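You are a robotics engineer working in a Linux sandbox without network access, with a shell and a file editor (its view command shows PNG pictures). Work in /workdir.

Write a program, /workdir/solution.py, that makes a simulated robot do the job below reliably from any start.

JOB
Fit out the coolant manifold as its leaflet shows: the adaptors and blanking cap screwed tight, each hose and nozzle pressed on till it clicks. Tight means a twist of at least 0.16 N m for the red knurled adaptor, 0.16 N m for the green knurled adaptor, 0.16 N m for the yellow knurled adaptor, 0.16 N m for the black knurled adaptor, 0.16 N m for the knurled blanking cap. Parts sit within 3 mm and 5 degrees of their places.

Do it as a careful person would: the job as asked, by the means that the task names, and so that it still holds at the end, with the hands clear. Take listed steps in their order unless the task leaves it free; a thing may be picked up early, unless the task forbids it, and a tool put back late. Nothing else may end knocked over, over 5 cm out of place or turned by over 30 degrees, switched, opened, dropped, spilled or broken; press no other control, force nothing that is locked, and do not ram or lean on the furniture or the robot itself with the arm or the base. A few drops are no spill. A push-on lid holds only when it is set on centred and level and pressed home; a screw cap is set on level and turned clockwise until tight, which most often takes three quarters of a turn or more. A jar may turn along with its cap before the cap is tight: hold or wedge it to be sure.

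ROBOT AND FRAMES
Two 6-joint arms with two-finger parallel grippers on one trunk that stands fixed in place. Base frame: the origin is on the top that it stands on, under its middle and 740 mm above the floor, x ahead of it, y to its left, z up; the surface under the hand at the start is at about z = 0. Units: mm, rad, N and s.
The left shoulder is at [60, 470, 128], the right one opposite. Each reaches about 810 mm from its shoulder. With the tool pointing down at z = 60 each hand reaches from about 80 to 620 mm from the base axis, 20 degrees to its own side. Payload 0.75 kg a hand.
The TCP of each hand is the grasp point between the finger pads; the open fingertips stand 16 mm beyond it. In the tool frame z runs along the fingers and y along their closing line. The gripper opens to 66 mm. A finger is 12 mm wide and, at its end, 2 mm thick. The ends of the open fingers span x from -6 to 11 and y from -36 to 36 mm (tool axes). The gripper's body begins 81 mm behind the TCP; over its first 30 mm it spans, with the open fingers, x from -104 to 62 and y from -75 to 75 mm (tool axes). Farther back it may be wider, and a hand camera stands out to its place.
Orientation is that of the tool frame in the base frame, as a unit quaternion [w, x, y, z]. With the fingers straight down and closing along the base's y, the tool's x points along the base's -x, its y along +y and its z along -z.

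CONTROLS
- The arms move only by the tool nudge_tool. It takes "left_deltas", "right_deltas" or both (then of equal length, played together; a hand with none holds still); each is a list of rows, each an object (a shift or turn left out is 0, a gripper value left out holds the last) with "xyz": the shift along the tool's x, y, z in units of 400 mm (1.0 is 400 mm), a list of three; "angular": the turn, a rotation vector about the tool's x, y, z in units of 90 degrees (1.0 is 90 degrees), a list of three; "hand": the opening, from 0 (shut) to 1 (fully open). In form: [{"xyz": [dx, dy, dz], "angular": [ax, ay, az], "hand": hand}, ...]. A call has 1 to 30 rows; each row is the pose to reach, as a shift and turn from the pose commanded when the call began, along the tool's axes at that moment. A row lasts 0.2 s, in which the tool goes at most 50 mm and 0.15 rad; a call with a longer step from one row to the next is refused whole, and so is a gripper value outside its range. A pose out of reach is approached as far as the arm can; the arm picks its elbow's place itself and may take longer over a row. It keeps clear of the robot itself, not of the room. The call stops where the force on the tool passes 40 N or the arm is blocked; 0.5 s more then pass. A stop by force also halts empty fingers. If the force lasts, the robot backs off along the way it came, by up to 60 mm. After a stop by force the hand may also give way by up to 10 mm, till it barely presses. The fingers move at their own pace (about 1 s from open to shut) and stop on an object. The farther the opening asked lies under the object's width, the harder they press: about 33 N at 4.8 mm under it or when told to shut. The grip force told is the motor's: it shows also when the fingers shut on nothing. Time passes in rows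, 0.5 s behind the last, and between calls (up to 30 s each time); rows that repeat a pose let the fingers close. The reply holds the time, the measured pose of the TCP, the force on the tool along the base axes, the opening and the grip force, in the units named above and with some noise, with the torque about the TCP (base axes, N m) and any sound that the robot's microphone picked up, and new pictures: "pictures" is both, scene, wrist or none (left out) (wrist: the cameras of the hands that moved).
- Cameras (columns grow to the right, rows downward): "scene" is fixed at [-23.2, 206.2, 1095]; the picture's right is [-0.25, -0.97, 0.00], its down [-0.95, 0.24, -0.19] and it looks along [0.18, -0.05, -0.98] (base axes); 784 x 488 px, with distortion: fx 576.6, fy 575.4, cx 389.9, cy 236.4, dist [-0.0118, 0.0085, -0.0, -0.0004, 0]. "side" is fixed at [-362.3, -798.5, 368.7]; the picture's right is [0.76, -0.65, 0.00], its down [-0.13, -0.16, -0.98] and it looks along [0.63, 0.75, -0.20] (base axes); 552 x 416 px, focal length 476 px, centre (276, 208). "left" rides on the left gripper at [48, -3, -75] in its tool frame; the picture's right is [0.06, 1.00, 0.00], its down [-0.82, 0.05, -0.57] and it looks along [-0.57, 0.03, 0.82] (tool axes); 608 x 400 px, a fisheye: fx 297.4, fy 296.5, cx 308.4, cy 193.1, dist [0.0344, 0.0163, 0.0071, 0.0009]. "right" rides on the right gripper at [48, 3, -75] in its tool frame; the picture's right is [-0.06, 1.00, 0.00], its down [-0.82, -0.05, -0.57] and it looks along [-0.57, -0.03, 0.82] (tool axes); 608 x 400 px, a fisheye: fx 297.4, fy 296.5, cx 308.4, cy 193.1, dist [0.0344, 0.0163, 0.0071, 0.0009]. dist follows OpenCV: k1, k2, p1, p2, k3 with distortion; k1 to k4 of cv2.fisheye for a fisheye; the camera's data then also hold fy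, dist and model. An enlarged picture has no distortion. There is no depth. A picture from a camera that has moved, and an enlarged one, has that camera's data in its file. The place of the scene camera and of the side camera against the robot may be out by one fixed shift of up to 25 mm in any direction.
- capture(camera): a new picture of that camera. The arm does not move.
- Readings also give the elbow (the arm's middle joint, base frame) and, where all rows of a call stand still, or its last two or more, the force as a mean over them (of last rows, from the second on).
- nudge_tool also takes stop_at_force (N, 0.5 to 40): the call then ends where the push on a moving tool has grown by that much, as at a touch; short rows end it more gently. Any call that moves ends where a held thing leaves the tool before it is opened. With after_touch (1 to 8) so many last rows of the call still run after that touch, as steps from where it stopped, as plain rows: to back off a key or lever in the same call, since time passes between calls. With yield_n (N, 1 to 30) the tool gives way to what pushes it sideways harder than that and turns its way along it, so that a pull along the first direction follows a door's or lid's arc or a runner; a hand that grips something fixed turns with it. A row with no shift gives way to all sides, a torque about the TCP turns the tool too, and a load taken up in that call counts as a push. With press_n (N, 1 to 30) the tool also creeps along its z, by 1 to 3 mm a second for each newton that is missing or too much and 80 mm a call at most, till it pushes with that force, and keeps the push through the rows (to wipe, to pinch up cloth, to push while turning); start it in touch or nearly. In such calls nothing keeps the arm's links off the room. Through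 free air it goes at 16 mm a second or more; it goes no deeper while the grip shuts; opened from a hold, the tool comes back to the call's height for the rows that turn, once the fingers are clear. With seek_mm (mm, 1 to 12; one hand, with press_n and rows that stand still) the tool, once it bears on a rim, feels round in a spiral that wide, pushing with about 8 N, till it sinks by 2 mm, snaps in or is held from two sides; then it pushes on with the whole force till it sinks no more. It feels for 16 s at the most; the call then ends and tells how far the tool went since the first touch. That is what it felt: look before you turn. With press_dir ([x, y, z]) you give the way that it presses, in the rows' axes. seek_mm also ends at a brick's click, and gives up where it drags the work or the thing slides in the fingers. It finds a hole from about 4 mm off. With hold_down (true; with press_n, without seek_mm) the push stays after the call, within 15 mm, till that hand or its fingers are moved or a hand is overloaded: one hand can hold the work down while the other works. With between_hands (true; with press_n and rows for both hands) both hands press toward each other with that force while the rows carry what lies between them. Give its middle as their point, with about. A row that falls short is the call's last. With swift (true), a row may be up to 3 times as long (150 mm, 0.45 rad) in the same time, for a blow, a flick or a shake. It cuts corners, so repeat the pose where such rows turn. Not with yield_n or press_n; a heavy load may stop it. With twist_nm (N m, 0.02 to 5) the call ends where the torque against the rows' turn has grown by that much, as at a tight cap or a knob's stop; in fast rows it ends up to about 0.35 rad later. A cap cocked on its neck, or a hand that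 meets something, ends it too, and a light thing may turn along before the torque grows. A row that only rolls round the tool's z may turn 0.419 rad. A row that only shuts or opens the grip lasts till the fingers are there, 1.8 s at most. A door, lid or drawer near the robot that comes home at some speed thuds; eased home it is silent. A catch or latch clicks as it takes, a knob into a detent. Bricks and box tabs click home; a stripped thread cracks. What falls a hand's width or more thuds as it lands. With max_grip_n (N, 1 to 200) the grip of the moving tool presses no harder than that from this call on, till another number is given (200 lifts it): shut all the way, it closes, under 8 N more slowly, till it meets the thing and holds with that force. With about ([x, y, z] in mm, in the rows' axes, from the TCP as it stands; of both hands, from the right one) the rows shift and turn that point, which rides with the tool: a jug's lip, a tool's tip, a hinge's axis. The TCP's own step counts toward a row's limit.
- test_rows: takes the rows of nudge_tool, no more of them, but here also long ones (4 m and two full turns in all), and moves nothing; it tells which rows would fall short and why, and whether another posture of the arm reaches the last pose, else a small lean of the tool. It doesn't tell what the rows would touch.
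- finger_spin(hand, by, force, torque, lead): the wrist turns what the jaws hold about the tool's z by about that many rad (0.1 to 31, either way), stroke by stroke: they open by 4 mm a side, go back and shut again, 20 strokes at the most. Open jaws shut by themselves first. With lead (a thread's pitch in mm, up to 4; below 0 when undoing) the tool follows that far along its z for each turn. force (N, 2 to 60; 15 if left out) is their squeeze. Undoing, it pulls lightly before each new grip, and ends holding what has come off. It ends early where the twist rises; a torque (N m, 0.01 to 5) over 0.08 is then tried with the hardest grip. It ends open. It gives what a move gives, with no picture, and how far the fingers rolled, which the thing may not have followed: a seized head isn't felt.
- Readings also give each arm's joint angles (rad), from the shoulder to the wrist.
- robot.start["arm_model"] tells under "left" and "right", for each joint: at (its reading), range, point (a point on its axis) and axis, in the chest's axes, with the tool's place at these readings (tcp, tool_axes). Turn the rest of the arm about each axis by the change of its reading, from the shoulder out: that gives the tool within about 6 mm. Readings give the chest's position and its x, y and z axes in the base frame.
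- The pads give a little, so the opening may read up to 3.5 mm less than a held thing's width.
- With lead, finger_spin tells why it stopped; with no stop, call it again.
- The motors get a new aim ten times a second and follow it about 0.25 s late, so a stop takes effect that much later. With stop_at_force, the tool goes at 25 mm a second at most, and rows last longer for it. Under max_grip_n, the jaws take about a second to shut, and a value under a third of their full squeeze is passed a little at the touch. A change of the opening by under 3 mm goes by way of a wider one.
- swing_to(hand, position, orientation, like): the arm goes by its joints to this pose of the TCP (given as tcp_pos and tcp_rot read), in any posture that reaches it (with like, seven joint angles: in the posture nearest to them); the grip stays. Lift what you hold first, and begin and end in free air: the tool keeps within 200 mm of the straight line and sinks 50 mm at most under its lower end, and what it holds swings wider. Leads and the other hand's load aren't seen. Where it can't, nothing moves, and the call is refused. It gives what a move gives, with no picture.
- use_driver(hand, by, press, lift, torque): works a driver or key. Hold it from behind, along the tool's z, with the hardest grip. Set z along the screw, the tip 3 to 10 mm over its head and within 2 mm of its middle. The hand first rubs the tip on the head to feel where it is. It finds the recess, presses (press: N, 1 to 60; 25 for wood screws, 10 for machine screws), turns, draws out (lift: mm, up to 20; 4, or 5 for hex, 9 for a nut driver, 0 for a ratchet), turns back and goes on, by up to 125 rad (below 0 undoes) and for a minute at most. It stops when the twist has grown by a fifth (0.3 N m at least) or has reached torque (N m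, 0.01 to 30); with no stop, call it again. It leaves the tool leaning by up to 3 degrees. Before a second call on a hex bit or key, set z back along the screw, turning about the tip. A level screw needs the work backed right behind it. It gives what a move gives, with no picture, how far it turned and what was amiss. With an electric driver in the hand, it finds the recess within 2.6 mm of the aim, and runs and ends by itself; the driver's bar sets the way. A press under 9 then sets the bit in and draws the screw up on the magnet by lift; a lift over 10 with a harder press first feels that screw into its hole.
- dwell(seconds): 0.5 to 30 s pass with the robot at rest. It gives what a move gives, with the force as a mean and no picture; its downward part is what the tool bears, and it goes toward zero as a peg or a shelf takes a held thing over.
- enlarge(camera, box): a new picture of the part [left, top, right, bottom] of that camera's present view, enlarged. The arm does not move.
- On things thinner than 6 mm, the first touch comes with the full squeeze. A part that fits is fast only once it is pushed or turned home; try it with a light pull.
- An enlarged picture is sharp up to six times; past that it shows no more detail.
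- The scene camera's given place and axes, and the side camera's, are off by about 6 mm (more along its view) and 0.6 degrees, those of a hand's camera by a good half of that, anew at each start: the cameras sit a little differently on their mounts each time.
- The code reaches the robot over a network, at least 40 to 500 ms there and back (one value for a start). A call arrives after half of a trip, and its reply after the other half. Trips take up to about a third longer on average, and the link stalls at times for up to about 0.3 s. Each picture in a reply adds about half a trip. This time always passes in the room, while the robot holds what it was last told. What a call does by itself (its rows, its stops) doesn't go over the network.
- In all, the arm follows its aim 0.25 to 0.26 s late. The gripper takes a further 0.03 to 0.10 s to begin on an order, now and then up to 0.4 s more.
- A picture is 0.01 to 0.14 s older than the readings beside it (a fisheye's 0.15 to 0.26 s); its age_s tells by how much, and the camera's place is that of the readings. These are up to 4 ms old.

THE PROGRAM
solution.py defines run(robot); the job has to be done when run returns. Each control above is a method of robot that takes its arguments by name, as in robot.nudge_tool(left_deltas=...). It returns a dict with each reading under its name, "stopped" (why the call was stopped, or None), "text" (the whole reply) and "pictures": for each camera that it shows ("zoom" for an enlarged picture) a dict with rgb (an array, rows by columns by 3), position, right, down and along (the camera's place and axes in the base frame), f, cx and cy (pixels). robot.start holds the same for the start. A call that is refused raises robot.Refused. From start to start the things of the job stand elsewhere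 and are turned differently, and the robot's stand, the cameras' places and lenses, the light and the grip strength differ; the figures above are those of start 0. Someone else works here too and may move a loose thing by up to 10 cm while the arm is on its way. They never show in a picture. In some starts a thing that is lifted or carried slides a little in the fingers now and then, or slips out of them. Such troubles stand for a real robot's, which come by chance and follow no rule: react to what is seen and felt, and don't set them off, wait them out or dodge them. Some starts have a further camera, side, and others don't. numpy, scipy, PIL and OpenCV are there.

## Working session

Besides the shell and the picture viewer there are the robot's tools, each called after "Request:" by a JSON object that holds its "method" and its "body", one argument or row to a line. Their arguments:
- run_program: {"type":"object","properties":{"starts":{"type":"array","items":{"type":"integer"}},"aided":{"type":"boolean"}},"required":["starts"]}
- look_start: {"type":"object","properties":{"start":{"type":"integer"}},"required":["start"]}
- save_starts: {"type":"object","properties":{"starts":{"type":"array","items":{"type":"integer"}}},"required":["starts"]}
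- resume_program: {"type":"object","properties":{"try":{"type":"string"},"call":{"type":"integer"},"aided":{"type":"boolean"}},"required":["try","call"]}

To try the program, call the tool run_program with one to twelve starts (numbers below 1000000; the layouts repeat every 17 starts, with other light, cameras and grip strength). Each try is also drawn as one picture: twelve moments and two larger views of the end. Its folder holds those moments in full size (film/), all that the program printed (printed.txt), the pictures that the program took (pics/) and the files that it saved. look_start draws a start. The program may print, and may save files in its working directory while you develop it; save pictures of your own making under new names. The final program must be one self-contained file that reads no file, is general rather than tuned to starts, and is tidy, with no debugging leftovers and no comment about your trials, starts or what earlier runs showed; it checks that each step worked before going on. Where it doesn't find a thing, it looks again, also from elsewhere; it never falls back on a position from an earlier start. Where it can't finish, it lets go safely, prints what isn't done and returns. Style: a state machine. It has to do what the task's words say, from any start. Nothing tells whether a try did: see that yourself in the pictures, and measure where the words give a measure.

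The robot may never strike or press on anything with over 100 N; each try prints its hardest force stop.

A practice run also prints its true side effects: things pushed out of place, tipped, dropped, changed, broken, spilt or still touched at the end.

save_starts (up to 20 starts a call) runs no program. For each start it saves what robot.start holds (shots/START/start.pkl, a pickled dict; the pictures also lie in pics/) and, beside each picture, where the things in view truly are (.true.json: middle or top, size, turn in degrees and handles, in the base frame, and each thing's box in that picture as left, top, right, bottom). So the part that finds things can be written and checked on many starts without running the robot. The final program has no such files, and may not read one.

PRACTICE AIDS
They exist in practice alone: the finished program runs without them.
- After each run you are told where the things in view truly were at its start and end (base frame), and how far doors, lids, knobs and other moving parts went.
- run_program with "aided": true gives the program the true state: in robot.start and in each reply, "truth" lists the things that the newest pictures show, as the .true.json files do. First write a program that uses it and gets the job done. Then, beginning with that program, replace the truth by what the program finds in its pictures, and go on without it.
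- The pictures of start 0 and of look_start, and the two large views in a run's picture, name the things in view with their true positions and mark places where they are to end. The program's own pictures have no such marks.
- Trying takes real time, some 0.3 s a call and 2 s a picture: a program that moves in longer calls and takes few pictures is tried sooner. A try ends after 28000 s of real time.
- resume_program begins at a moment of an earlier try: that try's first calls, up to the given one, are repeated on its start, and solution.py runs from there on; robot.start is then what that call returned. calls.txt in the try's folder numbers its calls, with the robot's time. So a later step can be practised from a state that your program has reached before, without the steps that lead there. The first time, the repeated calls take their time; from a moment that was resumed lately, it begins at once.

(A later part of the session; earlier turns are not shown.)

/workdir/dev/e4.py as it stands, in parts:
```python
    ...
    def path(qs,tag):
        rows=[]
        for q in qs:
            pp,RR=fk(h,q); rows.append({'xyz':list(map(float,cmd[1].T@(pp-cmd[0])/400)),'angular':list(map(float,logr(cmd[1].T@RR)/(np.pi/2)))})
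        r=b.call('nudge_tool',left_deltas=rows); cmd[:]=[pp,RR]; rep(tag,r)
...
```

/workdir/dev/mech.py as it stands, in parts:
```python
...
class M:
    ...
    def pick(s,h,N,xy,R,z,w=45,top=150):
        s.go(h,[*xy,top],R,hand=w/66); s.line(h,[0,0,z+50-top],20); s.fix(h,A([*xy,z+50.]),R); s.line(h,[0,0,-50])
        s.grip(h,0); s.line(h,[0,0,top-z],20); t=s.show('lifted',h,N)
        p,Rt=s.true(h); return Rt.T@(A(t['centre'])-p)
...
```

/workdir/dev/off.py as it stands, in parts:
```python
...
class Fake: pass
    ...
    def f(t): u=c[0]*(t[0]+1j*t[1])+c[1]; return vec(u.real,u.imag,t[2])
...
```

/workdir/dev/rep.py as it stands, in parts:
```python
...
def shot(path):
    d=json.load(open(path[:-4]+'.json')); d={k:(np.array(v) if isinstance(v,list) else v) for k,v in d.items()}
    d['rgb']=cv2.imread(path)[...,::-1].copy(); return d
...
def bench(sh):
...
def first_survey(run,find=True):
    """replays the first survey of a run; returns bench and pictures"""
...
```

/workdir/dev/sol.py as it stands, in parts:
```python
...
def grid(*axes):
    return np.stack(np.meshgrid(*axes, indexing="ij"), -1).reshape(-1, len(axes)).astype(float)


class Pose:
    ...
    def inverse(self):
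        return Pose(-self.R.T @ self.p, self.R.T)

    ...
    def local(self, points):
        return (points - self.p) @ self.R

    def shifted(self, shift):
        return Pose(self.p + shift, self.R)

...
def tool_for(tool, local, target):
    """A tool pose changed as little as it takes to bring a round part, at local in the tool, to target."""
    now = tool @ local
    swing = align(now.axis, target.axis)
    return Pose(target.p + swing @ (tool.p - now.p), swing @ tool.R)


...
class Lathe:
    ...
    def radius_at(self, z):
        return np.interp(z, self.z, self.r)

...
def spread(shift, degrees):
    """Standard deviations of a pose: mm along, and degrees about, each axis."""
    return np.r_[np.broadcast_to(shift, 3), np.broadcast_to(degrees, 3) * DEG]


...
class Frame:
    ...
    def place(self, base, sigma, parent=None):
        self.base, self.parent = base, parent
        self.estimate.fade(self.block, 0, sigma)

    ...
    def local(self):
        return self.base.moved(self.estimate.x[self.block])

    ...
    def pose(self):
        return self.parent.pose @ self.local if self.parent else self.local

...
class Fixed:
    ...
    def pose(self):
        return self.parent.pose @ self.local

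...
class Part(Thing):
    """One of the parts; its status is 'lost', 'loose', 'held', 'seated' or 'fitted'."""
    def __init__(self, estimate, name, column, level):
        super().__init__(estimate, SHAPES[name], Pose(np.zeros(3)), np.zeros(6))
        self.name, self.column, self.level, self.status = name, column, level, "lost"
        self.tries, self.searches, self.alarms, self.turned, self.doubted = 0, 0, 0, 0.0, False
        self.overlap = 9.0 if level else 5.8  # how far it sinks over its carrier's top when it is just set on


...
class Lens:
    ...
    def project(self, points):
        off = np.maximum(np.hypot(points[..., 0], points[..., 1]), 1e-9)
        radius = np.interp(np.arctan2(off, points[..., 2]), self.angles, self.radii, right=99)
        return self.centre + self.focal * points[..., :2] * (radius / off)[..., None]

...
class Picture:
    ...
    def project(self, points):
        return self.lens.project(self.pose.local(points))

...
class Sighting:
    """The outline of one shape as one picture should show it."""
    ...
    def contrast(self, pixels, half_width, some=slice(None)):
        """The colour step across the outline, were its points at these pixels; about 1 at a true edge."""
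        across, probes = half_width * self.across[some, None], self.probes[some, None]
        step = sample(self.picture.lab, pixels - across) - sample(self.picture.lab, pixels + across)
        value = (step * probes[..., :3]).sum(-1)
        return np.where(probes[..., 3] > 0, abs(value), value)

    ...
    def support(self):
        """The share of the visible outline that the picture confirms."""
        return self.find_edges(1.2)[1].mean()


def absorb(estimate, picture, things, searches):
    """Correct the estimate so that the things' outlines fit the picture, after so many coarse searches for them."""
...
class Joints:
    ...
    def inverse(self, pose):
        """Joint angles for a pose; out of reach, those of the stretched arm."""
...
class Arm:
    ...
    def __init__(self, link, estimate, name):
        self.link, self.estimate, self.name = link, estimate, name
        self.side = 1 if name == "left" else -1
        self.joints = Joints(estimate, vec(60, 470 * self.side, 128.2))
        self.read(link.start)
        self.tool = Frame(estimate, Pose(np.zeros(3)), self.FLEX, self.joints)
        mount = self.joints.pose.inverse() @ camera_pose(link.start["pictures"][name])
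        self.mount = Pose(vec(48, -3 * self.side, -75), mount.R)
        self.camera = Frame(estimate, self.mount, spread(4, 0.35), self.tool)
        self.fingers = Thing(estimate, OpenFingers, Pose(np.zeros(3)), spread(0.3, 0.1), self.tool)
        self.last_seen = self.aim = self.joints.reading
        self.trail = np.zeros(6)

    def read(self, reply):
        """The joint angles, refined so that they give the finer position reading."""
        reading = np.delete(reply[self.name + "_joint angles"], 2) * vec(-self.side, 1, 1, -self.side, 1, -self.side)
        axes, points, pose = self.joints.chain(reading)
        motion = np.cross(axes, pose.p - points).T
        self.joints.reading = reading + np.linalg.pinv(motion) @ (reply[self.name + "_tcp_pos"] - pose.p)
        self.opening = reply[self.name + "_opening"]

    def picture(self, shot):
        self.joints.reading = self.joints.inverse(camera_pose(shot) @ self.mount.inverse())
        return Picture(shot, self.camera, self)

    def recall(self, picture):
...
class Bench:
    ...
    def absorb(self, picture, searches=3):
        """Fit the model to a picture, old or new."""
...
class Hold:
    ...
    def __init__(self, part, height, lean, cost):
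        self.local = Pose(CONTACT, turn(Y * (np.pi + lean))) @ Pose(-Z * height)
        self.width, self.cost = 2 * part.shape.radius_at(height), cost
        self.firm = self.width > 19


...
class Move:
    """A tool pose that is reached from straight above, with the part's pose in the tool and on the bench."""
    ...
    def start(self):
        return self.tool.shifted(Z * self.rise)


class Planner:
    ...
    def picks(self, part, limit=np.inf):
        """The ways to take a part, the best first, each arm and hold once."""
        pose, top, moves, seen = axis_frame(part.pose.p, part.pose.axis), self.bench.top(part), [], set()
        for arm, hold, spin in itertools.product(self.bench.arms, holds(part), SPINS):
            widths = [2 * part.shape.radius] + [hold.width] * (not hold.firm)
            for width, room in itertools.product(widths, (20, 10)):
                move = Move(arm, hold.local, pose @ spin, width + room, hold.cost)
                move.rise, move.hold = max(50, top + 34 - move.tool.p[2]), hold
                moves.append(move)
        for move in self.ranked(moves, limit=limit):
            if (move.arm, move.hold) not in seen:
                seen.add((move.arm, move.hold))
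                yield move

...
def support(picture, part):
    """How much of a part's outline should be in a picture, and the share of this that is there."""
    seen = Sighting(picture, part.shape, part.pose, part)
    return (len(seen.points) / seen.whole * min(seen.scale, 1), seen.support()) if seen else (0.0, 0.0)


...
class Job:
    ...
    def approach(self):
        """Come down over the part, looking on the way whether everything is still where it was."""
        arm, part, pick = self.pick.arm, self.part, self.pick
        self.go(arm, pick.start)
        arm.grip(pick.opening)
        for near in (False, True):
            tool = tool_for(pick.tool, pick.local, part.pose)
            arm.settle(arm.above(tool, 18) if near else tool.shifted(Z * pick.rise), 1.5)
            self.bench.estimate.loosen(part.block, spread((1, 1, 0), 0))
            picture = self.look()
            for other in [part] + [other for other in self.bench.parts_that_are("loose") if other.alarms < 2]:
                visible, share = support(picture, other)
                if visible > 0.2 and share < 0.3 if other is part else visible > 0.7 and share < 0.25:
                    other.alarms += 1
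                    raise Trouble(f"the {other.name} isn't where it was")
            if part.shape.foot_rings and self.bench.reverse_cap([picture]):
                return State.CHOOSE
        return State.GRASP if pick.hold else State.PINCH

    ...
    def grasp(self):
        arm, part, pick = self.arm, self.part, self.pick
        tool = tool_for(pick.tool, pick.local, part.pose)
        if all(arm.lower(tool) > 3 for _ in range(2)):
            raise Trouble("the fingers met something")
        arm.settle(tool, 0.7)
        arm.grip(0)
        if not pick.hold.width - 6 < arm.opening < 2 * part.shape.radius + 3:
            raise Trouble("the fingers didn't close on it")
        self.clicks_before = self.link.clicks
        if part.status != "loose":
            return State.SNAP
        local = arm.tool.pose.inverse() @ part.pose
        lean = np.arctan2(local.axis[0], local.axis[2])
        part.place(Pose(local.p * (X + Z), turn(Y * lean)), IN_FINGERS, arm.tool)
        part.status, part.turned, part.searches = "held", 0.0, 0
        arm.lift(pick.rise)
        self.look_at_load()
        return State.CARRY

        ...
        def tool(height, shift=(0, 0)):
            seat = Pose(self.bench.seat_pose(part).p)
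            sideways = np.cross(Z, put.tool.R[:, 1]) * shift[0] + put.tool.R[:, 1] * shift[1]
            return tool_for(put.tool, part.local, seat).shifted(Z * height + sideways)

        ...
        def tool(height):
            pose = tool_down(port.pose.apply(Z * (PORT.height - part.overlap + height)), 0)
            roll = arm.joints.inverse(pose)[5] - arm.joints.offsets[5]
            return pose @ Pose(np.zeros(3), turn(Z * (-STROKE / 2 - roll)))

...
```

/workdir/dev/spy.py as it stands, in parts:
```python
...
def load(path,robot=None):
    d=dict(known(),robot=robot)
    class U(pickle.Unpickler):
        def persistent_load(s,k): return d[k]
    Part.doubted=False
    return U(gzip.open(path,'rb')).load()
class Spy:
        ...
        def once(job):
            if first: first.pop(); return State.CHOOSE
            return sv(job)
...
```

```bash
cd /workdir; cat > dev/c2.py <<'P'
import sys; sys.path.insert(0,'/workdir/dev')
from rep import *
seenstarts={}
for d in sorted(glob.glob('/workdir/runs/*_start*')):
    if os.path.exists(d+'/pics/000_left.png') and os.path.exists(d+'/pics/000_right.png'): seenstarts[int(d.split('_start')[1])]=d
keys=sorted(seenstarts)[int(sys.argv[1])::2]
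for k in keys:
    d=seenstarts[k]; run=os.path.basename(d)
    sh=[(n,shot(f'{d}/pics/000_{n}.png')) for n in('left','right')]
    b=bench(sh); out=f'{k:4d} '
    fs=sorted(glob.glob(d+'/pics/*.png'),key=lambda f:int(os.path.basename(f).split('_')[0]))
    for a,(n,s) in zip(b.arms,sh):
        later=[f for f in fs if f.endswith(n+'.png') and '/000_' not in f][:1]
        for s in [s]+[shot(f) for f in later]:
            pic=a.picture(s); seen=Sighting(pic,OpenFingers,a.tool.pose,a.fingers)
            side=np.arange(-12,13); sf=grid(side,side,np.arange(-24,25,2))
            sc=np.clip(seen.contrast(pic.project(seen.points[:,None]-sf@pic.pose.R.T),3),-.3,1).mean(0)
            i=sc.argmax(); far=np.linalg.norm((sf-sf[i])*[1,1,.5],axis=1)>3.5
            out+=f'| {sf[i].astype(int)} {sc[i]:.2f}/{sc[far].max():.2f} '
    print(out,flush=True)
P
export OMP_NUM_THREADS=1 OPENBLAS_NUM_THREADS=1; time (python3 dev/c2.py 0 > /tmp/a.txt 2>&1 & python3 dev/c2.py 1 > /tmp/b.txt 2>&1; wait); cat /tmp/a.txt /tmp/b.txt | sort -n
```

```text
   0 | [ 2 -1  2] 1.00/0.77 | [ 2 -1  0] 1.00/0.80 | [1 0 4] 0.99/0.73 | [1 0 4] 0.97/0.72 
   1 | [1 3 2] 0.92/0.76 | [-4 -1  0] 0.93/0.77 
   2 | [ 1 -1  6] 1.00/0.84 | [1 0 4] 1.00/0.73 | [-3 -1  0] 0.99/0.73 | [-3 -1  0] 0.93/0.67 
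   3 | [ 3 -6 10] 1.00/0.67 | [ 3 -5  8] 1.00/0.69 | [-1 -2  8] 0.94/0.72 | [-1 -1  6] 0.90/0.73 
   4 | [ 2 -2 -2] 1.00/0.97 | [ 2 -2 -6] 1.00/0.95 | [0 0 2] 0.97/0.81 | [0 0 2] 0.87/0.74 
   5 | [ 1  0 -6] 1.00/0.93 | [-11 -12 -16] 0.48/0.44 | [3 0 0] 0.89/0.73 
   6 | [ 0 -3 -2] 1.00/0.95 | [ 4  1 -2] 0.96/0.76 
   7 | [-1  0  0] 0.99/0.72 | [-1  0  0] 1.00/0.74 | [2 1 6] 0.99/0.70 | [2 2 4] 0.90/0.76 
   9 | [-3  4  4] 1.00/0.89 | [ 1 -2  4] 1.00/0.78 
  11 | [ 4  1 -2] 1.00/0.89 | [4 0 0] 1.00/0.88 | [-1 -1  0] 0.97/0.77 | [-1 -2  2] 0.94/0.72 
  14 | [1 0 6] 1.00/0.90 | [ 4  1 -2] 0.94/0.74 
  17 | [-2  0 -6] 1.00/0.98 | [-2 -1 -2] 1.00/0.95 | [ 0  0 -2] 0.99/0.76 | [ 1  0 -2] 0.94/0.72 
  18 | [0 2 0] 1.00/0.85 | [0 1 0] 1.00/0.98 | [4 1 2] 0.87/0.77 | [4 0 4] 0.88/0.80 
  19 | [ 0 -1 -2] 1.00/0.80 | [ 0 -1 -2] 1.00/0.76 | [ 1  1 -4] 0.83/0.71 | [ 0  1 -4] 0.91/0.68 
  20 | [-1 -4  0] 1.00/0.86 | [-1 -3 -2] 1.00/0.92 | [-1 -1  4] 0.96/0.70 | [-1  0  4] 0.91/0.73 
  21 | [1 3 6] 0.99/0.73 | [1 2 8] 1.00/0.90 | [4 3 0] 0.83/0.74 | [4 3 2] 0.89/0.75 
  22 | [-1 -1  2] 1.00/0.90 | [-1  0  2] 1.00/0.83 | [-2  3 -6] 0.89/0.81 | [-2  3 -6] 0.92/0.86 
  23 | [2 3 6] 1.00/0.73 | [1 3 6] 1.00/0.73 | [-2 -1 -2] 0.97/0.80 | [-2  0 -4] 0.93/0.85 
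  24 | [ 3  0 -4] 1.00/0.82 | [ 3 -1 -2] 0.99/0.96 | [-2  2 -6] 0.94/0.78 | [-2  2 -6] 0.93/0.75 
  25 | [ 0 -3  4] 0.99/0.85 | [ 0 -2  2] 1.00/0.78 | [0 0 0] 0.86/0.82 | [ 0  1 -2] 0.85/0.64 
  26 | [ 1 -1  4] 1.00/0.77 | [ 1 -1  6] 0.99/0.86 | [0 1 6] 1.00/0.72 | [0 1 6] 0.97/0.70 
  27 | [ 1 -4  0] 0.96/0.74 | [ 1 -3 -2] 1.00/0.85 | [-2  2  6] 0.86/0.70 | [-2  3  4] 0.88/0.77 
  28 | [-2 -3  6] 0.98/0.71 | [-2 -4  8] 1.00/0.83 | [ 3 -2 -2] 0.96/0.72 | [ 3 -3  0] 0.94/0.69 
  29 | [-2  1 -2] 1.00/0.88 | [-3  1 -4] 1.00/0.89 | [ 0 -2  0] 0.88/0.81 | [ 0 -1 -2] 0.88/0.67 
  30 | [-3 -2 -4] 1.00/0.81 | [-3 -1 -4] 1.00/0.84 | [ 0 -1 -4] 0.99/0.88 | [ 0 -2 -2] 0.92/0.77 
  31 | [3 1 4] 0.95/0.89 | [3 3 2] 0.96/0.83 | [ 3 -2  2] 0.89/0.74 | [ 3 -2  2] 0.96/0.68 
  32 | [-1 -5  0] 1.00/0.71 | [-1 -5  2] 0.97/0.72 | [0 3 8] 0.94/0.69 | [-1  3  8] 0.97/0.70 
  33 | [5 0 8] 1.00/0.75 | [ 5  0 10] 1.00/0.72 | [0 0 0] 0.98/0.75 | [0 0 2] 0.85/0.65 
  35 | [ 1 -3  8] 0.99/0.71 | [ 1 -2  8] 1.00/0.76 | [-2  4  2] 0.98/0.77 | [-2  4  2] 0.86/0.72 
  39 | [2 2 2] 0.99/0.79 | [2 2 2] 1.00/0.79 | [ 2  3 -2] 0.88/0.81 | [2 3 0] 0.93/0.78 
  42 | [-1  0 -2] 1.00/0.86 | [-1 -1 -2] 1.00/0.93 | [3 1 2] 0.95/0.82 | [3 1 2] 0.87/0.74 
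  43 | [-1  1  4] 1.00/0.92 | [-1  2  4] 0.99/0.77 | [ 1 -2  4] 1.00/0.76 | [ 1 -2  4] 0.98/0.70 
  44 | [1 3 4] 1.00/0.83 | [1 2 4] 0.98/0.76 | [ 1 -6  6] 0.92/0.81 | [ 1 -6  6] 0.84/0.71 
  45 | [ 0 -1 -2] 1.00/0.91 | [ 0 -1 -2] 1.00/0.78 | [ 4 -4  4] 0.95/0.77 | [ 4 -4  4] 0.92/0.69 
  46 | [1 1 0] 1.00/0.91 | [1 2 0] 1.00/0.72 | [ 3  1 -4] 0.85/0.75 | [ 4  2 -4] 0.94/0.75 
  47 | [-2  0  6] 1.00/0.80 | [-1  0  6] 1.00/0.84 | [3 0 2] 0.98/0.79 | [3 1 0] 0.89/0.75 
  48 | [ 2 -4 16] 1.00/0.79 | [ 2 -4 14] 0.95/0.68 | [ 3 -1  6] 0.96/0.68 | [3 0 6] 0.90/0.73 
  49 | [-1 -1  0] 0.99/0.86 | [-1  0  0] 0.99/0.86 | [-3 -2  2] 0.91/0.70 | [-4 -2  2] 0.95/0.74 
  50 | [ 6 -2 -6] 1.00/0.82 | [ 6 -2 -6] 1.00/0.83 | [-2 -2  0] 0.98/0.83 | [-2 -2  0] 0.88/0.70 
  53 | [ 2 -1  6] 1.00/0.99 | [2 1 4] 1.00/0.81 | [ 1 -1 12] 0.87/0.77 | [1 0 8] 0.89/0.67 
  54 | [-1 -1  4] 1.00/0.80 | [-2  0  2] 1.00/0.77 | [-4 -2  8] 0.95/0.70 | [-4 -1  8] 0.87/0.66 
  57 | [-2 -2  2] 0.99/0.79 | [-2 -1  0] 1.00/0.93 | [-1 -2  0] 1.00/0.86 | [-1 -2  0] 0.92/0.70 
  58 | [ 1 -1 -4] 1.00/0.92 | [ 2 -2 -4] 0.99/0.91 | [3 0 0] 0.99/0.86 | [ 2  1 -2] 0.90/0.75 
  59 | [-3 -3 -4] 1.00/0.89 | [-3 -3 -4] 1.00/0.92 | [ 2 -2  2] 0.85/0.75 | [ 2 -2  2] 0.86/0.69 
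  60 | [-5  0 10] 1.00/0.88 | [-5  0  8] 0.99/0.74 | [2 1 0] 0.96/0.87 | [ 2  2 -2] 0.98/0.74 
  61 | [ 0  0 -2] 0.98/0.84 | [ 0  0 -2] 1.00/0.85 | [-1  0 -2] 0.98/0.86 | [-1  0 -2] 0.86/0.72 
  62 | [1 2 4] 0.99/0.85 | [1 1 6] 1.00/0.80 | [-1  2  0] 1.00/0.72 | [-1  2  0] 0.96/0.73 
  63 | [-2  3  0] 0.99/0.87 | [-3  2  2] 1.00/0.72 | [0 1 2] 0.87/0.69 | [0 2 0] 0.86/0.78 
  64 | [4 3 2] 1.00/0.80 | [3 4 0] 1.00/0.76 | [-3  0  2] 0.97/0.73 | [-3  0  2] 0.91/0.72 
  65 | [ 0  0 -4] 1.00/0.89 | [ 0  1 -6] 0.96/0.82 | [ 0 -2 -2] 0.93/0.76 | [ 0 -2 -2] 0.96/0.70 
  66 | [ 0  1 -2] 1.00/0.89 | [0 1 0] 0.99/0.83 | [4 1 4] 0.96/0.71 | [4 2 4] 0.97/0.84 
  67 | [-3 -3 10] 1.00/0.73 | [-3 -2 10] 0.99/0.86 | [0 0 0] 0.98/0.73 | [0 0 2] 0.85/0.77 
  68 | [-1  2 -4] 1.00/0.76 | [ 0  1 -2] 1.00/0.91 | [1 3 0] 0.98/0.95 | [1 1 2] 0.86/0.75 
  69 | [ 0 -1  2] 1.00/0.75 | [1 0 2] 1.00/0.83 | [-1  0  8] 0.93/0.68 | [-1  0  8] 0.87/0.66 
  70 | [ 0 -1 -2] 1.00/0.93 | [ 0 -3  2] 1.00/0.92 | [ 1  4 -6] 0.97/0.79 | [ 0  4 -8] 0.89/0.79 
  71 | [1 1 0] 1.00/0.81 | [ 1  2 -2] 1.00/0.81 | [-5  0  2] 0.93/0.87 | [-5  1  0] 0.84/0.73 
  72 | [1 0 8] 0.99/0.80 | [1 0 8] 1.00/0.81 | [-2  1  2] 0.95/0.78 | [-2  1  4] 0.85/0.71 
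  73 | [1 2 4] 1.00/0.85 | [1 2 2] 1.00/0.83 | [ 1 -1 -4] 0.90/0.77 | [ 0 -1 -4] 0.93/0.73 
  74 | [1 0 8] 1.00/0.84 | [0 1 6] 1.00/0.73 | [ 3 -4  0] 0.99/0.75 | [ 4 -4  2] 0.93/0.69 
  75 | [2 0 2] 0.98/0.83 | [2 0 2] 0.99/0.86 | [-3  0  4] 0.95/0.71 | [-3 -1  6] 0.88/0.76 
  76 | [0 1 4] 1.00/0.79 | [0 1 4] 1.00/0.79 | [-2  0  2] 0.86/0.79 | [-2  2 -2] 0.88/0.72 
  77 | [0 0 0] 1.00/0.82 | [0 0 2] 0.99/0.95 | [ 3 -3  2] 0.97/0.72 | [ 3 -3  2] 0.99/0.68 
  78 | [ 1  0 -6] 0.97/0.87 | [ 1 -1 -4] 1.00/0.87 | [2 0 4] 0.84/0.69 | [3 1 4] 0.90/0.73 
  79 | [ 0 -4 12] 0.99/0.77 | [ 0 -3 10] 1.00/0.70 | [-2  1  4] 1.00/0.69 | [-2  1  4] 0.93/0.70 
  80 | [ 1 -2  6] 1.00/0.90 | [1 0 2] 1.00/0.91 | [0 2 2] 0.92/0.83 | [1 3 2] 0.91/0.70 
  81 | [1 1 0] 0.99/0.86 | [1 0 2] 0.99/0.75 | [ 3 -3  2] 0.99/0.83 | [ 3 -4  4] 0.97/0.69 
  82 | [-1 -1 -6] 0.97/0.93 | [ 0 -3 -2] 0.98/0.92 | [-1  2 -2] 0.96/0.87 | [-1  1  2] 0.86/0.84 
  83 | [-1 -3 -4] 1.00/0.75 | [ 0 -3 -4] 0.97/0.74 | [-1 -2  4] 0.92/0.67 | [-1 -1  2] 0.96/0.79 
  84 | [-1 -2 -6] 1.00/0.83 | [-1 -1 -8] 1.00/0.85 | [-1 -2 -2] 0.99/0.75 | [ 0 -2 -2] 0.88/0.72 
  85 | [3 0 2] 1.00/0.78 | [ 3 -1  4] 1.00/0.72 | [-4  1  4] 0.99/0.70 | [-4  1  4] 0.88/0.69 
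  86 | [-1  2  0] 0.99/0.75 | [-1  1  0] 1.00/0.91 | [-2  2 -8] 0.98/0.96 | [-2  0 -4] 0.92/0.69 
  90 | [ 0 -2 -2] 1.00/0.76 | [ 1 -3 -2] 1.00/0.87 | [ 2 -1 -2] 0.89/0.72 | [ 3 -1 -2] 0.92/0.72 
  91 | [ 1 -3 -6] 1.00/0.83 | [ 1 -3 -4] 1.00/0.92 | [-1  1  6] 0.99/0.80 | [-1  1  8] 0.89/0.68 
  93 | [2 3 6] 1.00/0.87 | [2 4 4] 1.00/0.74 | [-1 -2  6] 0.87/0.71 | [-1 -1  6] 0.89/0.64 
  94 | [1 1 0] 1.00/0.91 | [1 1 0] 0.98/0.89 | [2 2 4] 0.98/0.85 | [2 3 2] 0.95/0.74 
  95 | [ 3 -2  0] 0.96/0.78 | [ 3 -2 -2] 0.98/0.76 | [3 1 4] 0.97/0.79 | [3 1 4] 0.91/0.78 
  97 | [-2  2 -6] 1.00/0.84 | [-2  2 -6] 1.00/0.87 | [ 0  2 -4] 0.85/0.76 | [ 1  3 -6] 0.89/0.68 
  98 | [ 3 -1  4] 0.99/0.88 | [ 3 -1  4] 1.00/0.91 | [-2  4  8] 0.99/0.81 | [-1  4  8] 0.88/0.78 
 103 | [ 3 -4  8] 1.00/0.82 | [ 3 -2  4] 0.99/0.89 | [ 0 -4 -4] 0.98/0.77 | [ 0 -4 -4] 0.89/0.67 
 115 | [-3  1 -2] 1.00/0.92 | [-3  2 -4] 1.00/0.75 | [0 0 0] 1.00/0.75 | [ 0 -1  2] 0.88/0.86 
 116 | [ 1 -3  2] 1.00/0.75 | [ 1 -2  0] 0.96/0.80 | [-1  1  2] 0.96/0.87 | [-1 -1  6] 0.90/0.79 
 117 | [-2  3  6] 1.00/0.80 | [-1  4  4] 0.99/0.74 | [-3  3  2] 0.95/0.79 | [-3  2  4] 0.96/0.71 
 118 | [-1 -1  0] 1.00/0.82 | [-1 -1  0] 1.00/0.81 | [-2  0  2] 0.99/0.76 | [-2  0  2] 0.86/0.69 
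 119 | [ 1  0 10] 1.00/0.74 | [1 0 8] 1.00/0.70 | [ 4  0 -2] 0.98/0.74 | [ 4 -1 -2] 0.91/0.70 
 120 | [1 2 8] 0.99/0.70 | [1 2 6] 1.00/0.72 | [ 3 -1  2] 0.98/0.77 | [ 2 -1  2] 0.88/0.69 
 121 | [-1  2  4] 1.00/0.81 | [0 1 6] 1.00/0.72 | [2 2 2] 0.85/0.73 | [2 2 2] 0.89/0.71 
 122 | [-1 -1  2] 1.00/0.89 | [-2  0  0] 1.00/0.83 | [ 1 -3  8] 0.89/0.74 | [ 1 -2  6] 0.88/0.72 
 123 | [2 2 2] 0.99/0.80 | [2 2 2] 1.00/0.87 | [ 2 -3  6] 0.94/0.70 | [ 2 -3  6] 0.90/0.67 
 124 | [-2 -1  6] 1.00/0.80 | [-2 -1  4] 1.00/0.76 | [2 1 4] 0.88/0.72 | [2 2 6] 0.94/0.73 
 125 | [-1 -1  2] 1.00/0.79 | [-1 -1  2] 1.00/0.80 | [-2 -1 -2] 1.00/0.86 | [-2 -1 -2] 0.92/0.69 
 126 | [-1 -2  4] 1.00/0.92 | [-1 -2  2] 0.99/0.74 | [0 1 6] 0.98/0.78 | [0 0 6] 0.89/0.64 
 127 | [1 3 4] 1.00/0.81 | [1 2 6] 1.00/0.90 | [4 0 6] 0.85/0.70 | [3 1 6] 0.89/0.67 
 128 | [-1  3  0] 1.00/0.95 | [-1  5 -4] 0.98/0.90 | [ 1  0 -4] 1.00/0.89 | [ 1  1 -6] 0.94/0.74 
 129 | [4 1 2] 0.95/0.71 | [4 1 2] 0.97/0.69 | [ 1  0 12] 0.87/0.70 | [ 1  1 12] 0.94/0.72 
 130 | [ 3 -2  2] 1.00/0.77 | [ 4 -2  2] 1.00/0.74 | [-2  2  2] 1.00/0.93 | [-2  2  2] 0.93/0.88 
 131 | [2 0 4] 0.99/0.73 | [2 1 2] 1.00/0.81 | [-3 -1  4] 0.94/0.73 | [-3  0  2] 0.89/0.74 
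 132 | [ 5 -2  0] 1.00/0.87 | [ 6 -2  0] 0.99/0.84 | [-1 -3  4] 0.99/0.71 | [-1 -4  4] 0.91/0.69 
 133 | [ 0 -3 -4] 0.94/0.72 | [ 0 -2 -6] 0.96/0.83 | [ 0  1 -2] 0.91/0.88 | [ 0  3 -6] 0.89/0.80 
 134 | [2 2 0] 1.00/0.77 | [3 1 2] 0.99/0.85 | [-3 -2  4] 0.91/0.77 | [-3 -1  2] 0.95/0.70 
 135 | [ 1  1 -2] 1.00/0.74 | [ 1  1 -2] 1.00/0.74 | [-1  0  6] 0.95/0.73 | [-1  0  6] 0.87/0.67 
 136 | [-2  0  2] 1.00/0.79 | [-2  0  2] 1.00/0.77 | [-1  0  0] 0.99/0.88 | [-1 -1  2] 0.91/0.70 
 137 | [-1  1  0] 1.00/0.82 | [-1  1  0] 1.00/0.82 | [-3  3 -2] 0.97/0.88 | [-3  2 -2] 0.88/0.76 
 138 | [ 2 -3  0] 1.00/0.97 | [ 2 -2  0] 1.00/0.93 | [-2 -3  0] 0.97/0.84 | [-2 -3  0] 0.95/0.84 
 139 | [ 0  1 -8] 1.00/0.85 | [ 0  0 -6] 1.00/0.91 | [-1 -1  4] 0.88/0.79 | [0 1 0] 0.90/0.73 
 140 | [0 2 2] 1.00/0.75 | [-1  1  2] 1.00/0.86 | [ 6 -2  2] 0.84/0.77 | [ 6 -1  0] 0.90/0.65 
 141 | [ 2  0 -8] 0.99/0.94 | [ 3 -1 -8] 1.00/0.90 | [-1  1  6] 0.87/0.76 | [-1  1  4] 0.88/0.70 
 142 | [0 1 6] 1.00/0.81 | [0 1 6] 1.00/0.79 | [0 0 2] 1.00/0.75 | [ 0 -1  2] 0.92/0.70 
 143 | [0 1 8] 1.00/0.75 | [0 1 8] 1.00/0.73 | [ 4  3 -8] 0.99/0.82 | [ 4  3 -8] 0.89/0.75 
 144 | [2 2 2] 1.00/0.75 | [2 1 4] 1.00/0.91 | [ 1 -1  6] 0.85/0.68 | [ 2 -1  6] 0.90/0.65 
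 145 | [1 1 4] 1.00/0.78 | [1 2 2] 0.98/0.80 | [-2  1 -2] 1.00/0.78 | [-1  1 -2] 0.95/0.72 
real	1m1.412s
user	1m48.685s
sys	0m9.620s
```

```bash
cd /workdir; cp dev/sol.py /tmp/sol_044.py; cp -r src /tmp/src_044; cat > dev/c3.py <<'P'
import sys; sys.path.insert(0,'/workdir/dev')
from rep import *
for run in sys.argv[1:]:
    b,pics=first_survey(run,False); out=run
    for a in b.arms:
        ps=[p for p in pics if p.arm is a]
        out+=f" | {(a.camera.local.p-a.mount.p)@a.mount.R} f{np.linalg.norm(b.estimate.x[a.fingers.block][:3]):.1f} s{np.mean([Sighting(p,OpenFingers,p.pose@p.camera.local.inverse()@a.fingers.local,a.fingers).support() for p in ps]):.2f}"
    print(out,flush=True)
P
ls -d runs/*_start{48,53,60,67,79,129,143,74,91,81,50,44,141,132,95,140} | tr '\n' ' '
export OMP_NUM_THREADS=1 OPENBLAS_NUM_THREADS=1; time (python3 dev/c3.py 033_start48 033_start53 034_start60 034_start67 040_start79 044_start129 045_start143 039_start74 > /tmp/a.txt 2>&1 & python3 dev/c3.py 041_start91 041_start81 033_start50 032_start44 045_start141 044_start132 041_start95 045_start140 > /tmp/b.txt 2>&1; wait); cat /tmp/a.txt /tmp/b.txt | tee /tmp/before.txt
python3 - <<'P'
def sub(p,a,b):
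    s=open(p).read(); assert s.count(a)==1,(p,a); open(p,'w').write(s.replace(a,b))
A,P,J,M='src/40_arm.py','src/60_plan.py','src/70_job.py','src/30_model.py'
sub(A,"""        self.trail = np.zeros(6)

    def read(""","""        self.trail = np.zeros(6)
        self.find_mount(self.picture(link.start["pictures"][name]))

    def find_mount(self, picture):
        \"\"\"Find how the camera sits on the hand, from where a picture shows the open fingers.\"\"\"
        seen, across = Sighting(picture, OpenFingers, self.tool.pose, self.fingers), np.arange(-12, 13)
        shifts = grid(across, across, 2 * across) @ self.mount.R.T
        pixels = picture.project(seen.points[:, None] - shifts @ self.tool.pose.R.T)
        scores = np.clip(seen.contrast(pixels, 3), -0.3, 1).mean(0)
        if scores.max() > 0.7:
            self.camera.place(self.mount.shifted(shifts[scores.argmax()]), spread(3, 0.35), self.tool)
            absorb(self.estimate, picture, [self.fingers], searches=0)

    def read(""")
sub(P,"""        self.width, self.cost = 2 * part.shape.radius_at(height), cost
""","""        self.height, self.width, self.cost = height, 2 * part.shape.radius_at(height), cost
""")
sub(P,'''"""The ways to take a part, the best first, each arm and hold once."""''','''"""The ways to take a part, the best first, each arm and hold once; what has failed before costs more."""''')
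sub(P,"""            for width, room in itertools.product(widths, (20, 10)):
                move = Move(arm, hold.local, pose @ spin, width + room, hold.cost)
""","""            failures = sum((miss.arm is arm) + (miss.hold.height == hold.height) for miss in part.misses)
            for width, room in itertools.product(widths, (20, 10)):
                move = Move(arm, hold.local, pose @ spin, width + room, hold.cost + 0.7 * failures)
""")
sub(M,"""        self.tries, self.searches, self.alarms, self.turned, self.doubted = 0, 0, 0, 0.0, False
""","""        self.tries, self.searches, self.alarms, self.turned, self.doubted, self.misses = 0, 0, 0, 0.0, False, []
""")
sub(J,"""        tool = tool_for(pick.tool, pick.local, part.pose)
        if all(""","""        tool = tool_for(pick.tool, pick.local, part.pose)
        part.misses.append(pick)  # until the fingers have closed on it
        if all(""")
sub(J,"""        self.clicks_before = self.link.clicks
        if part.status != "loose":""","""        part.misses.pop()
        self.clicks_before = self.link.clicks
        if part.status != "loose":""")
sub('dev/spy.py',"    Part.doubted=False\n","    Part.doubted=False; Part.misses=[]\n")
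P
dev/build.sh; awk 'length>120{print FILENAME": "FNR}' src/*.py
time (python3 dev/c3.py 033_start48 033_start53 034_start60 034_start67 040_start79 044_start129 045_start143 039_start74 > /tmp/a.txt 2>&1 & python3 dev/c3.py 041_start91 041_start81 033_start50 032_start44 045_start141 044_start132 041_start95 045_start140 > /tmp/b.txt 2>&1; wait); cat /tmp/a.txt /tmp/b.txt
```

```text
runs/031_start44 runs/032_start44 runs/033_start48 runs/033_start50 runs/033_start53 runs/034_start60 runs/034_start67 runs/035_start60 runs/036_start60 runs/037_start60 runs/038_start60 runs/039_start74 runs/040_start79 runs/040_start81 runs/041_start81 runs/041_start91 runs/041_start95 runs/042_start81 runs/044_start129 runs/044_start132 runs/045_start140 runs/045_start141 runs/045_start143 033_start48 | [ 2.6 -4.2 10.8] f1.2 s0.46 | [ 3.2 -1.2  6.2] f0.2 s0.93
033_start53 | [ 2.1 -0.2  4. ] f0.3 s0.99 | [-0.2  2.2  4.5] f1.1 s0.57
034_start60 | [-5.   0.3  8.2] f0.3 s0.94 | [ 2.5  1.4 -2. ] f0.5 s0.95
034_start67 | [-0.9 -1.1  7.3] f0.7 s0.63 | [ 0.6  0.3 -0.6] f0.3 s0.94
040_start79 | [ 0.9 -4.   8. ] f1.1 s0.47 | [-2.   0.8  3.2] f0.4 s0.96
044_start129 | [4.4 0.8 2.1] f0.2 s0.98 | [-0.1  1.   8.6] f0.7 s0.60
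045_start143 | [-1.3  2.5  4.5] f0.9 s0.64 | [ 1.6  0.5 -1.9] f1.9 s0.57
039_start74 | [0.2 0.5 6.6] f0.1 s0.98 | [ 4.4 -4.   0.8] f0.5 s0.94
041_start91 | [ 0.1 -2.7 -5.9] f0.1 s0.97 | [-1.6 -0.3  5.5] f0.5 s0.55
041_start81 | [ 0.5 -0.3  2. ] f0.2 s0.99 | [ 3.5 -4.1  2.7] f0.4 s0.94
033_start50 | [ 5.4 -1.3 -6.3] f0.2 s0.99 | [-1.2 -2.4 -0.1] f0.5 s0.95
Traceback (most recent call last):
  File "/workdir/dev/c3.py", line 4, in <module>
    b,pics=first_survey(run,False); out=run
           ~~~~~~~~~~~~^^^^^^^^^^^
  File "/workdir/dev/rep.py", line 34, in first_survey
    sh=shots(run,0,70); k=[i for i,(kind,_) in enumerate(sh) if kind=='scene'][1]
                          ~~~~~~~~~~~~~~~~~~~~~~~~~~~~~~~~~~~~~~~~~~~~~~~~~~~~^^^
IndexError: list index out of range
033_start48 | [ 1.8 -4.2 14.4] f0.2 s0.95 | [ 3.6 -1.8  6. ] f0.6 s0.93
033_start53 | [ 2.1 -0.2  4.1] f0.3 s0.99 | [1.4 0.2 8.9] f0.3 s0.95
034_start60 | [-5.   0.3  8.2] f0.3 s0.94 | [ 2.5  1.4 -2. ] f0.5 s0.95
034_start67 | [-2.3 -2.5 10.6] f0.2 s0.97 | [ 0.6  0.3 -0.6] f0.3 s0.94
040_start79 | [ 0.1 -3.6 10.7] f0.3 s0.97 | [-2.   0.8  3.3] f0.4 s0.96
044_start129 | [4.4 0.8 2.1] f0.2 s0.98 | [ 1.1 -0.4 11.8] f0.4 s0.95
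045_start143 | [0.1 1.  7.9] f0.2 s0.98 | [ 4.4  2.6 -7.4] f0.3 s0.94
039_start74 | [0.3 0.5 6.7] f0.1 s0.98 | [ 4.4 -4.   0.8] f0.6 s0.94
041_start91 | [ 0.1 -2.7 -5.9] f0.1 s0.97 | [-0.7 -0.3  7.7] f0.5 s0.94
041_start81 | [ 0.5 -0.3  2. ] f0.3 s0.99 | [ 3.5 -4.1  2.7] f0.4 s0.94
033_start50 | [ 5.5 -1.3 -6.3] f0.2 s0.99 | [-1.2 -2.4 -0.1] f0.5 s0.95
Traceback (most recent call last):
  File "/workdir/dev/c3.py", line 4, in <module>
    b,pics=first_survey(run,False); out=run
           ~~~~~~~~~~~~^^^^^^^^^^^
  File "/workdir/dev/rep.py", line 34, in first_survey
    sh=shots(run,0,70); k=[i for i,(kind,_) in enumerate(sh) if kind=='scene'][1]
                          ~~~~~~~~~~~~~~~~~~~~~~~~~~~~~~~~~~~~~~~~~~~~~~~~~~~~^^^
IndexError: list index out of range
real	1m13.367s
user	1m52.197s
sys	0m0.908s

real	1m17.025s
user	1m58.052s
sys	0m1.898s
```

```bash
cd /workdir; cat > solution.py <<'P'
import sys; sys.path.insert(0,'/workdir/dev'); import spy, sol
def run(robot): spy.run(robot, stop=lambda job,n: job.troubles>=8)
P
```

```text
(no output)
```

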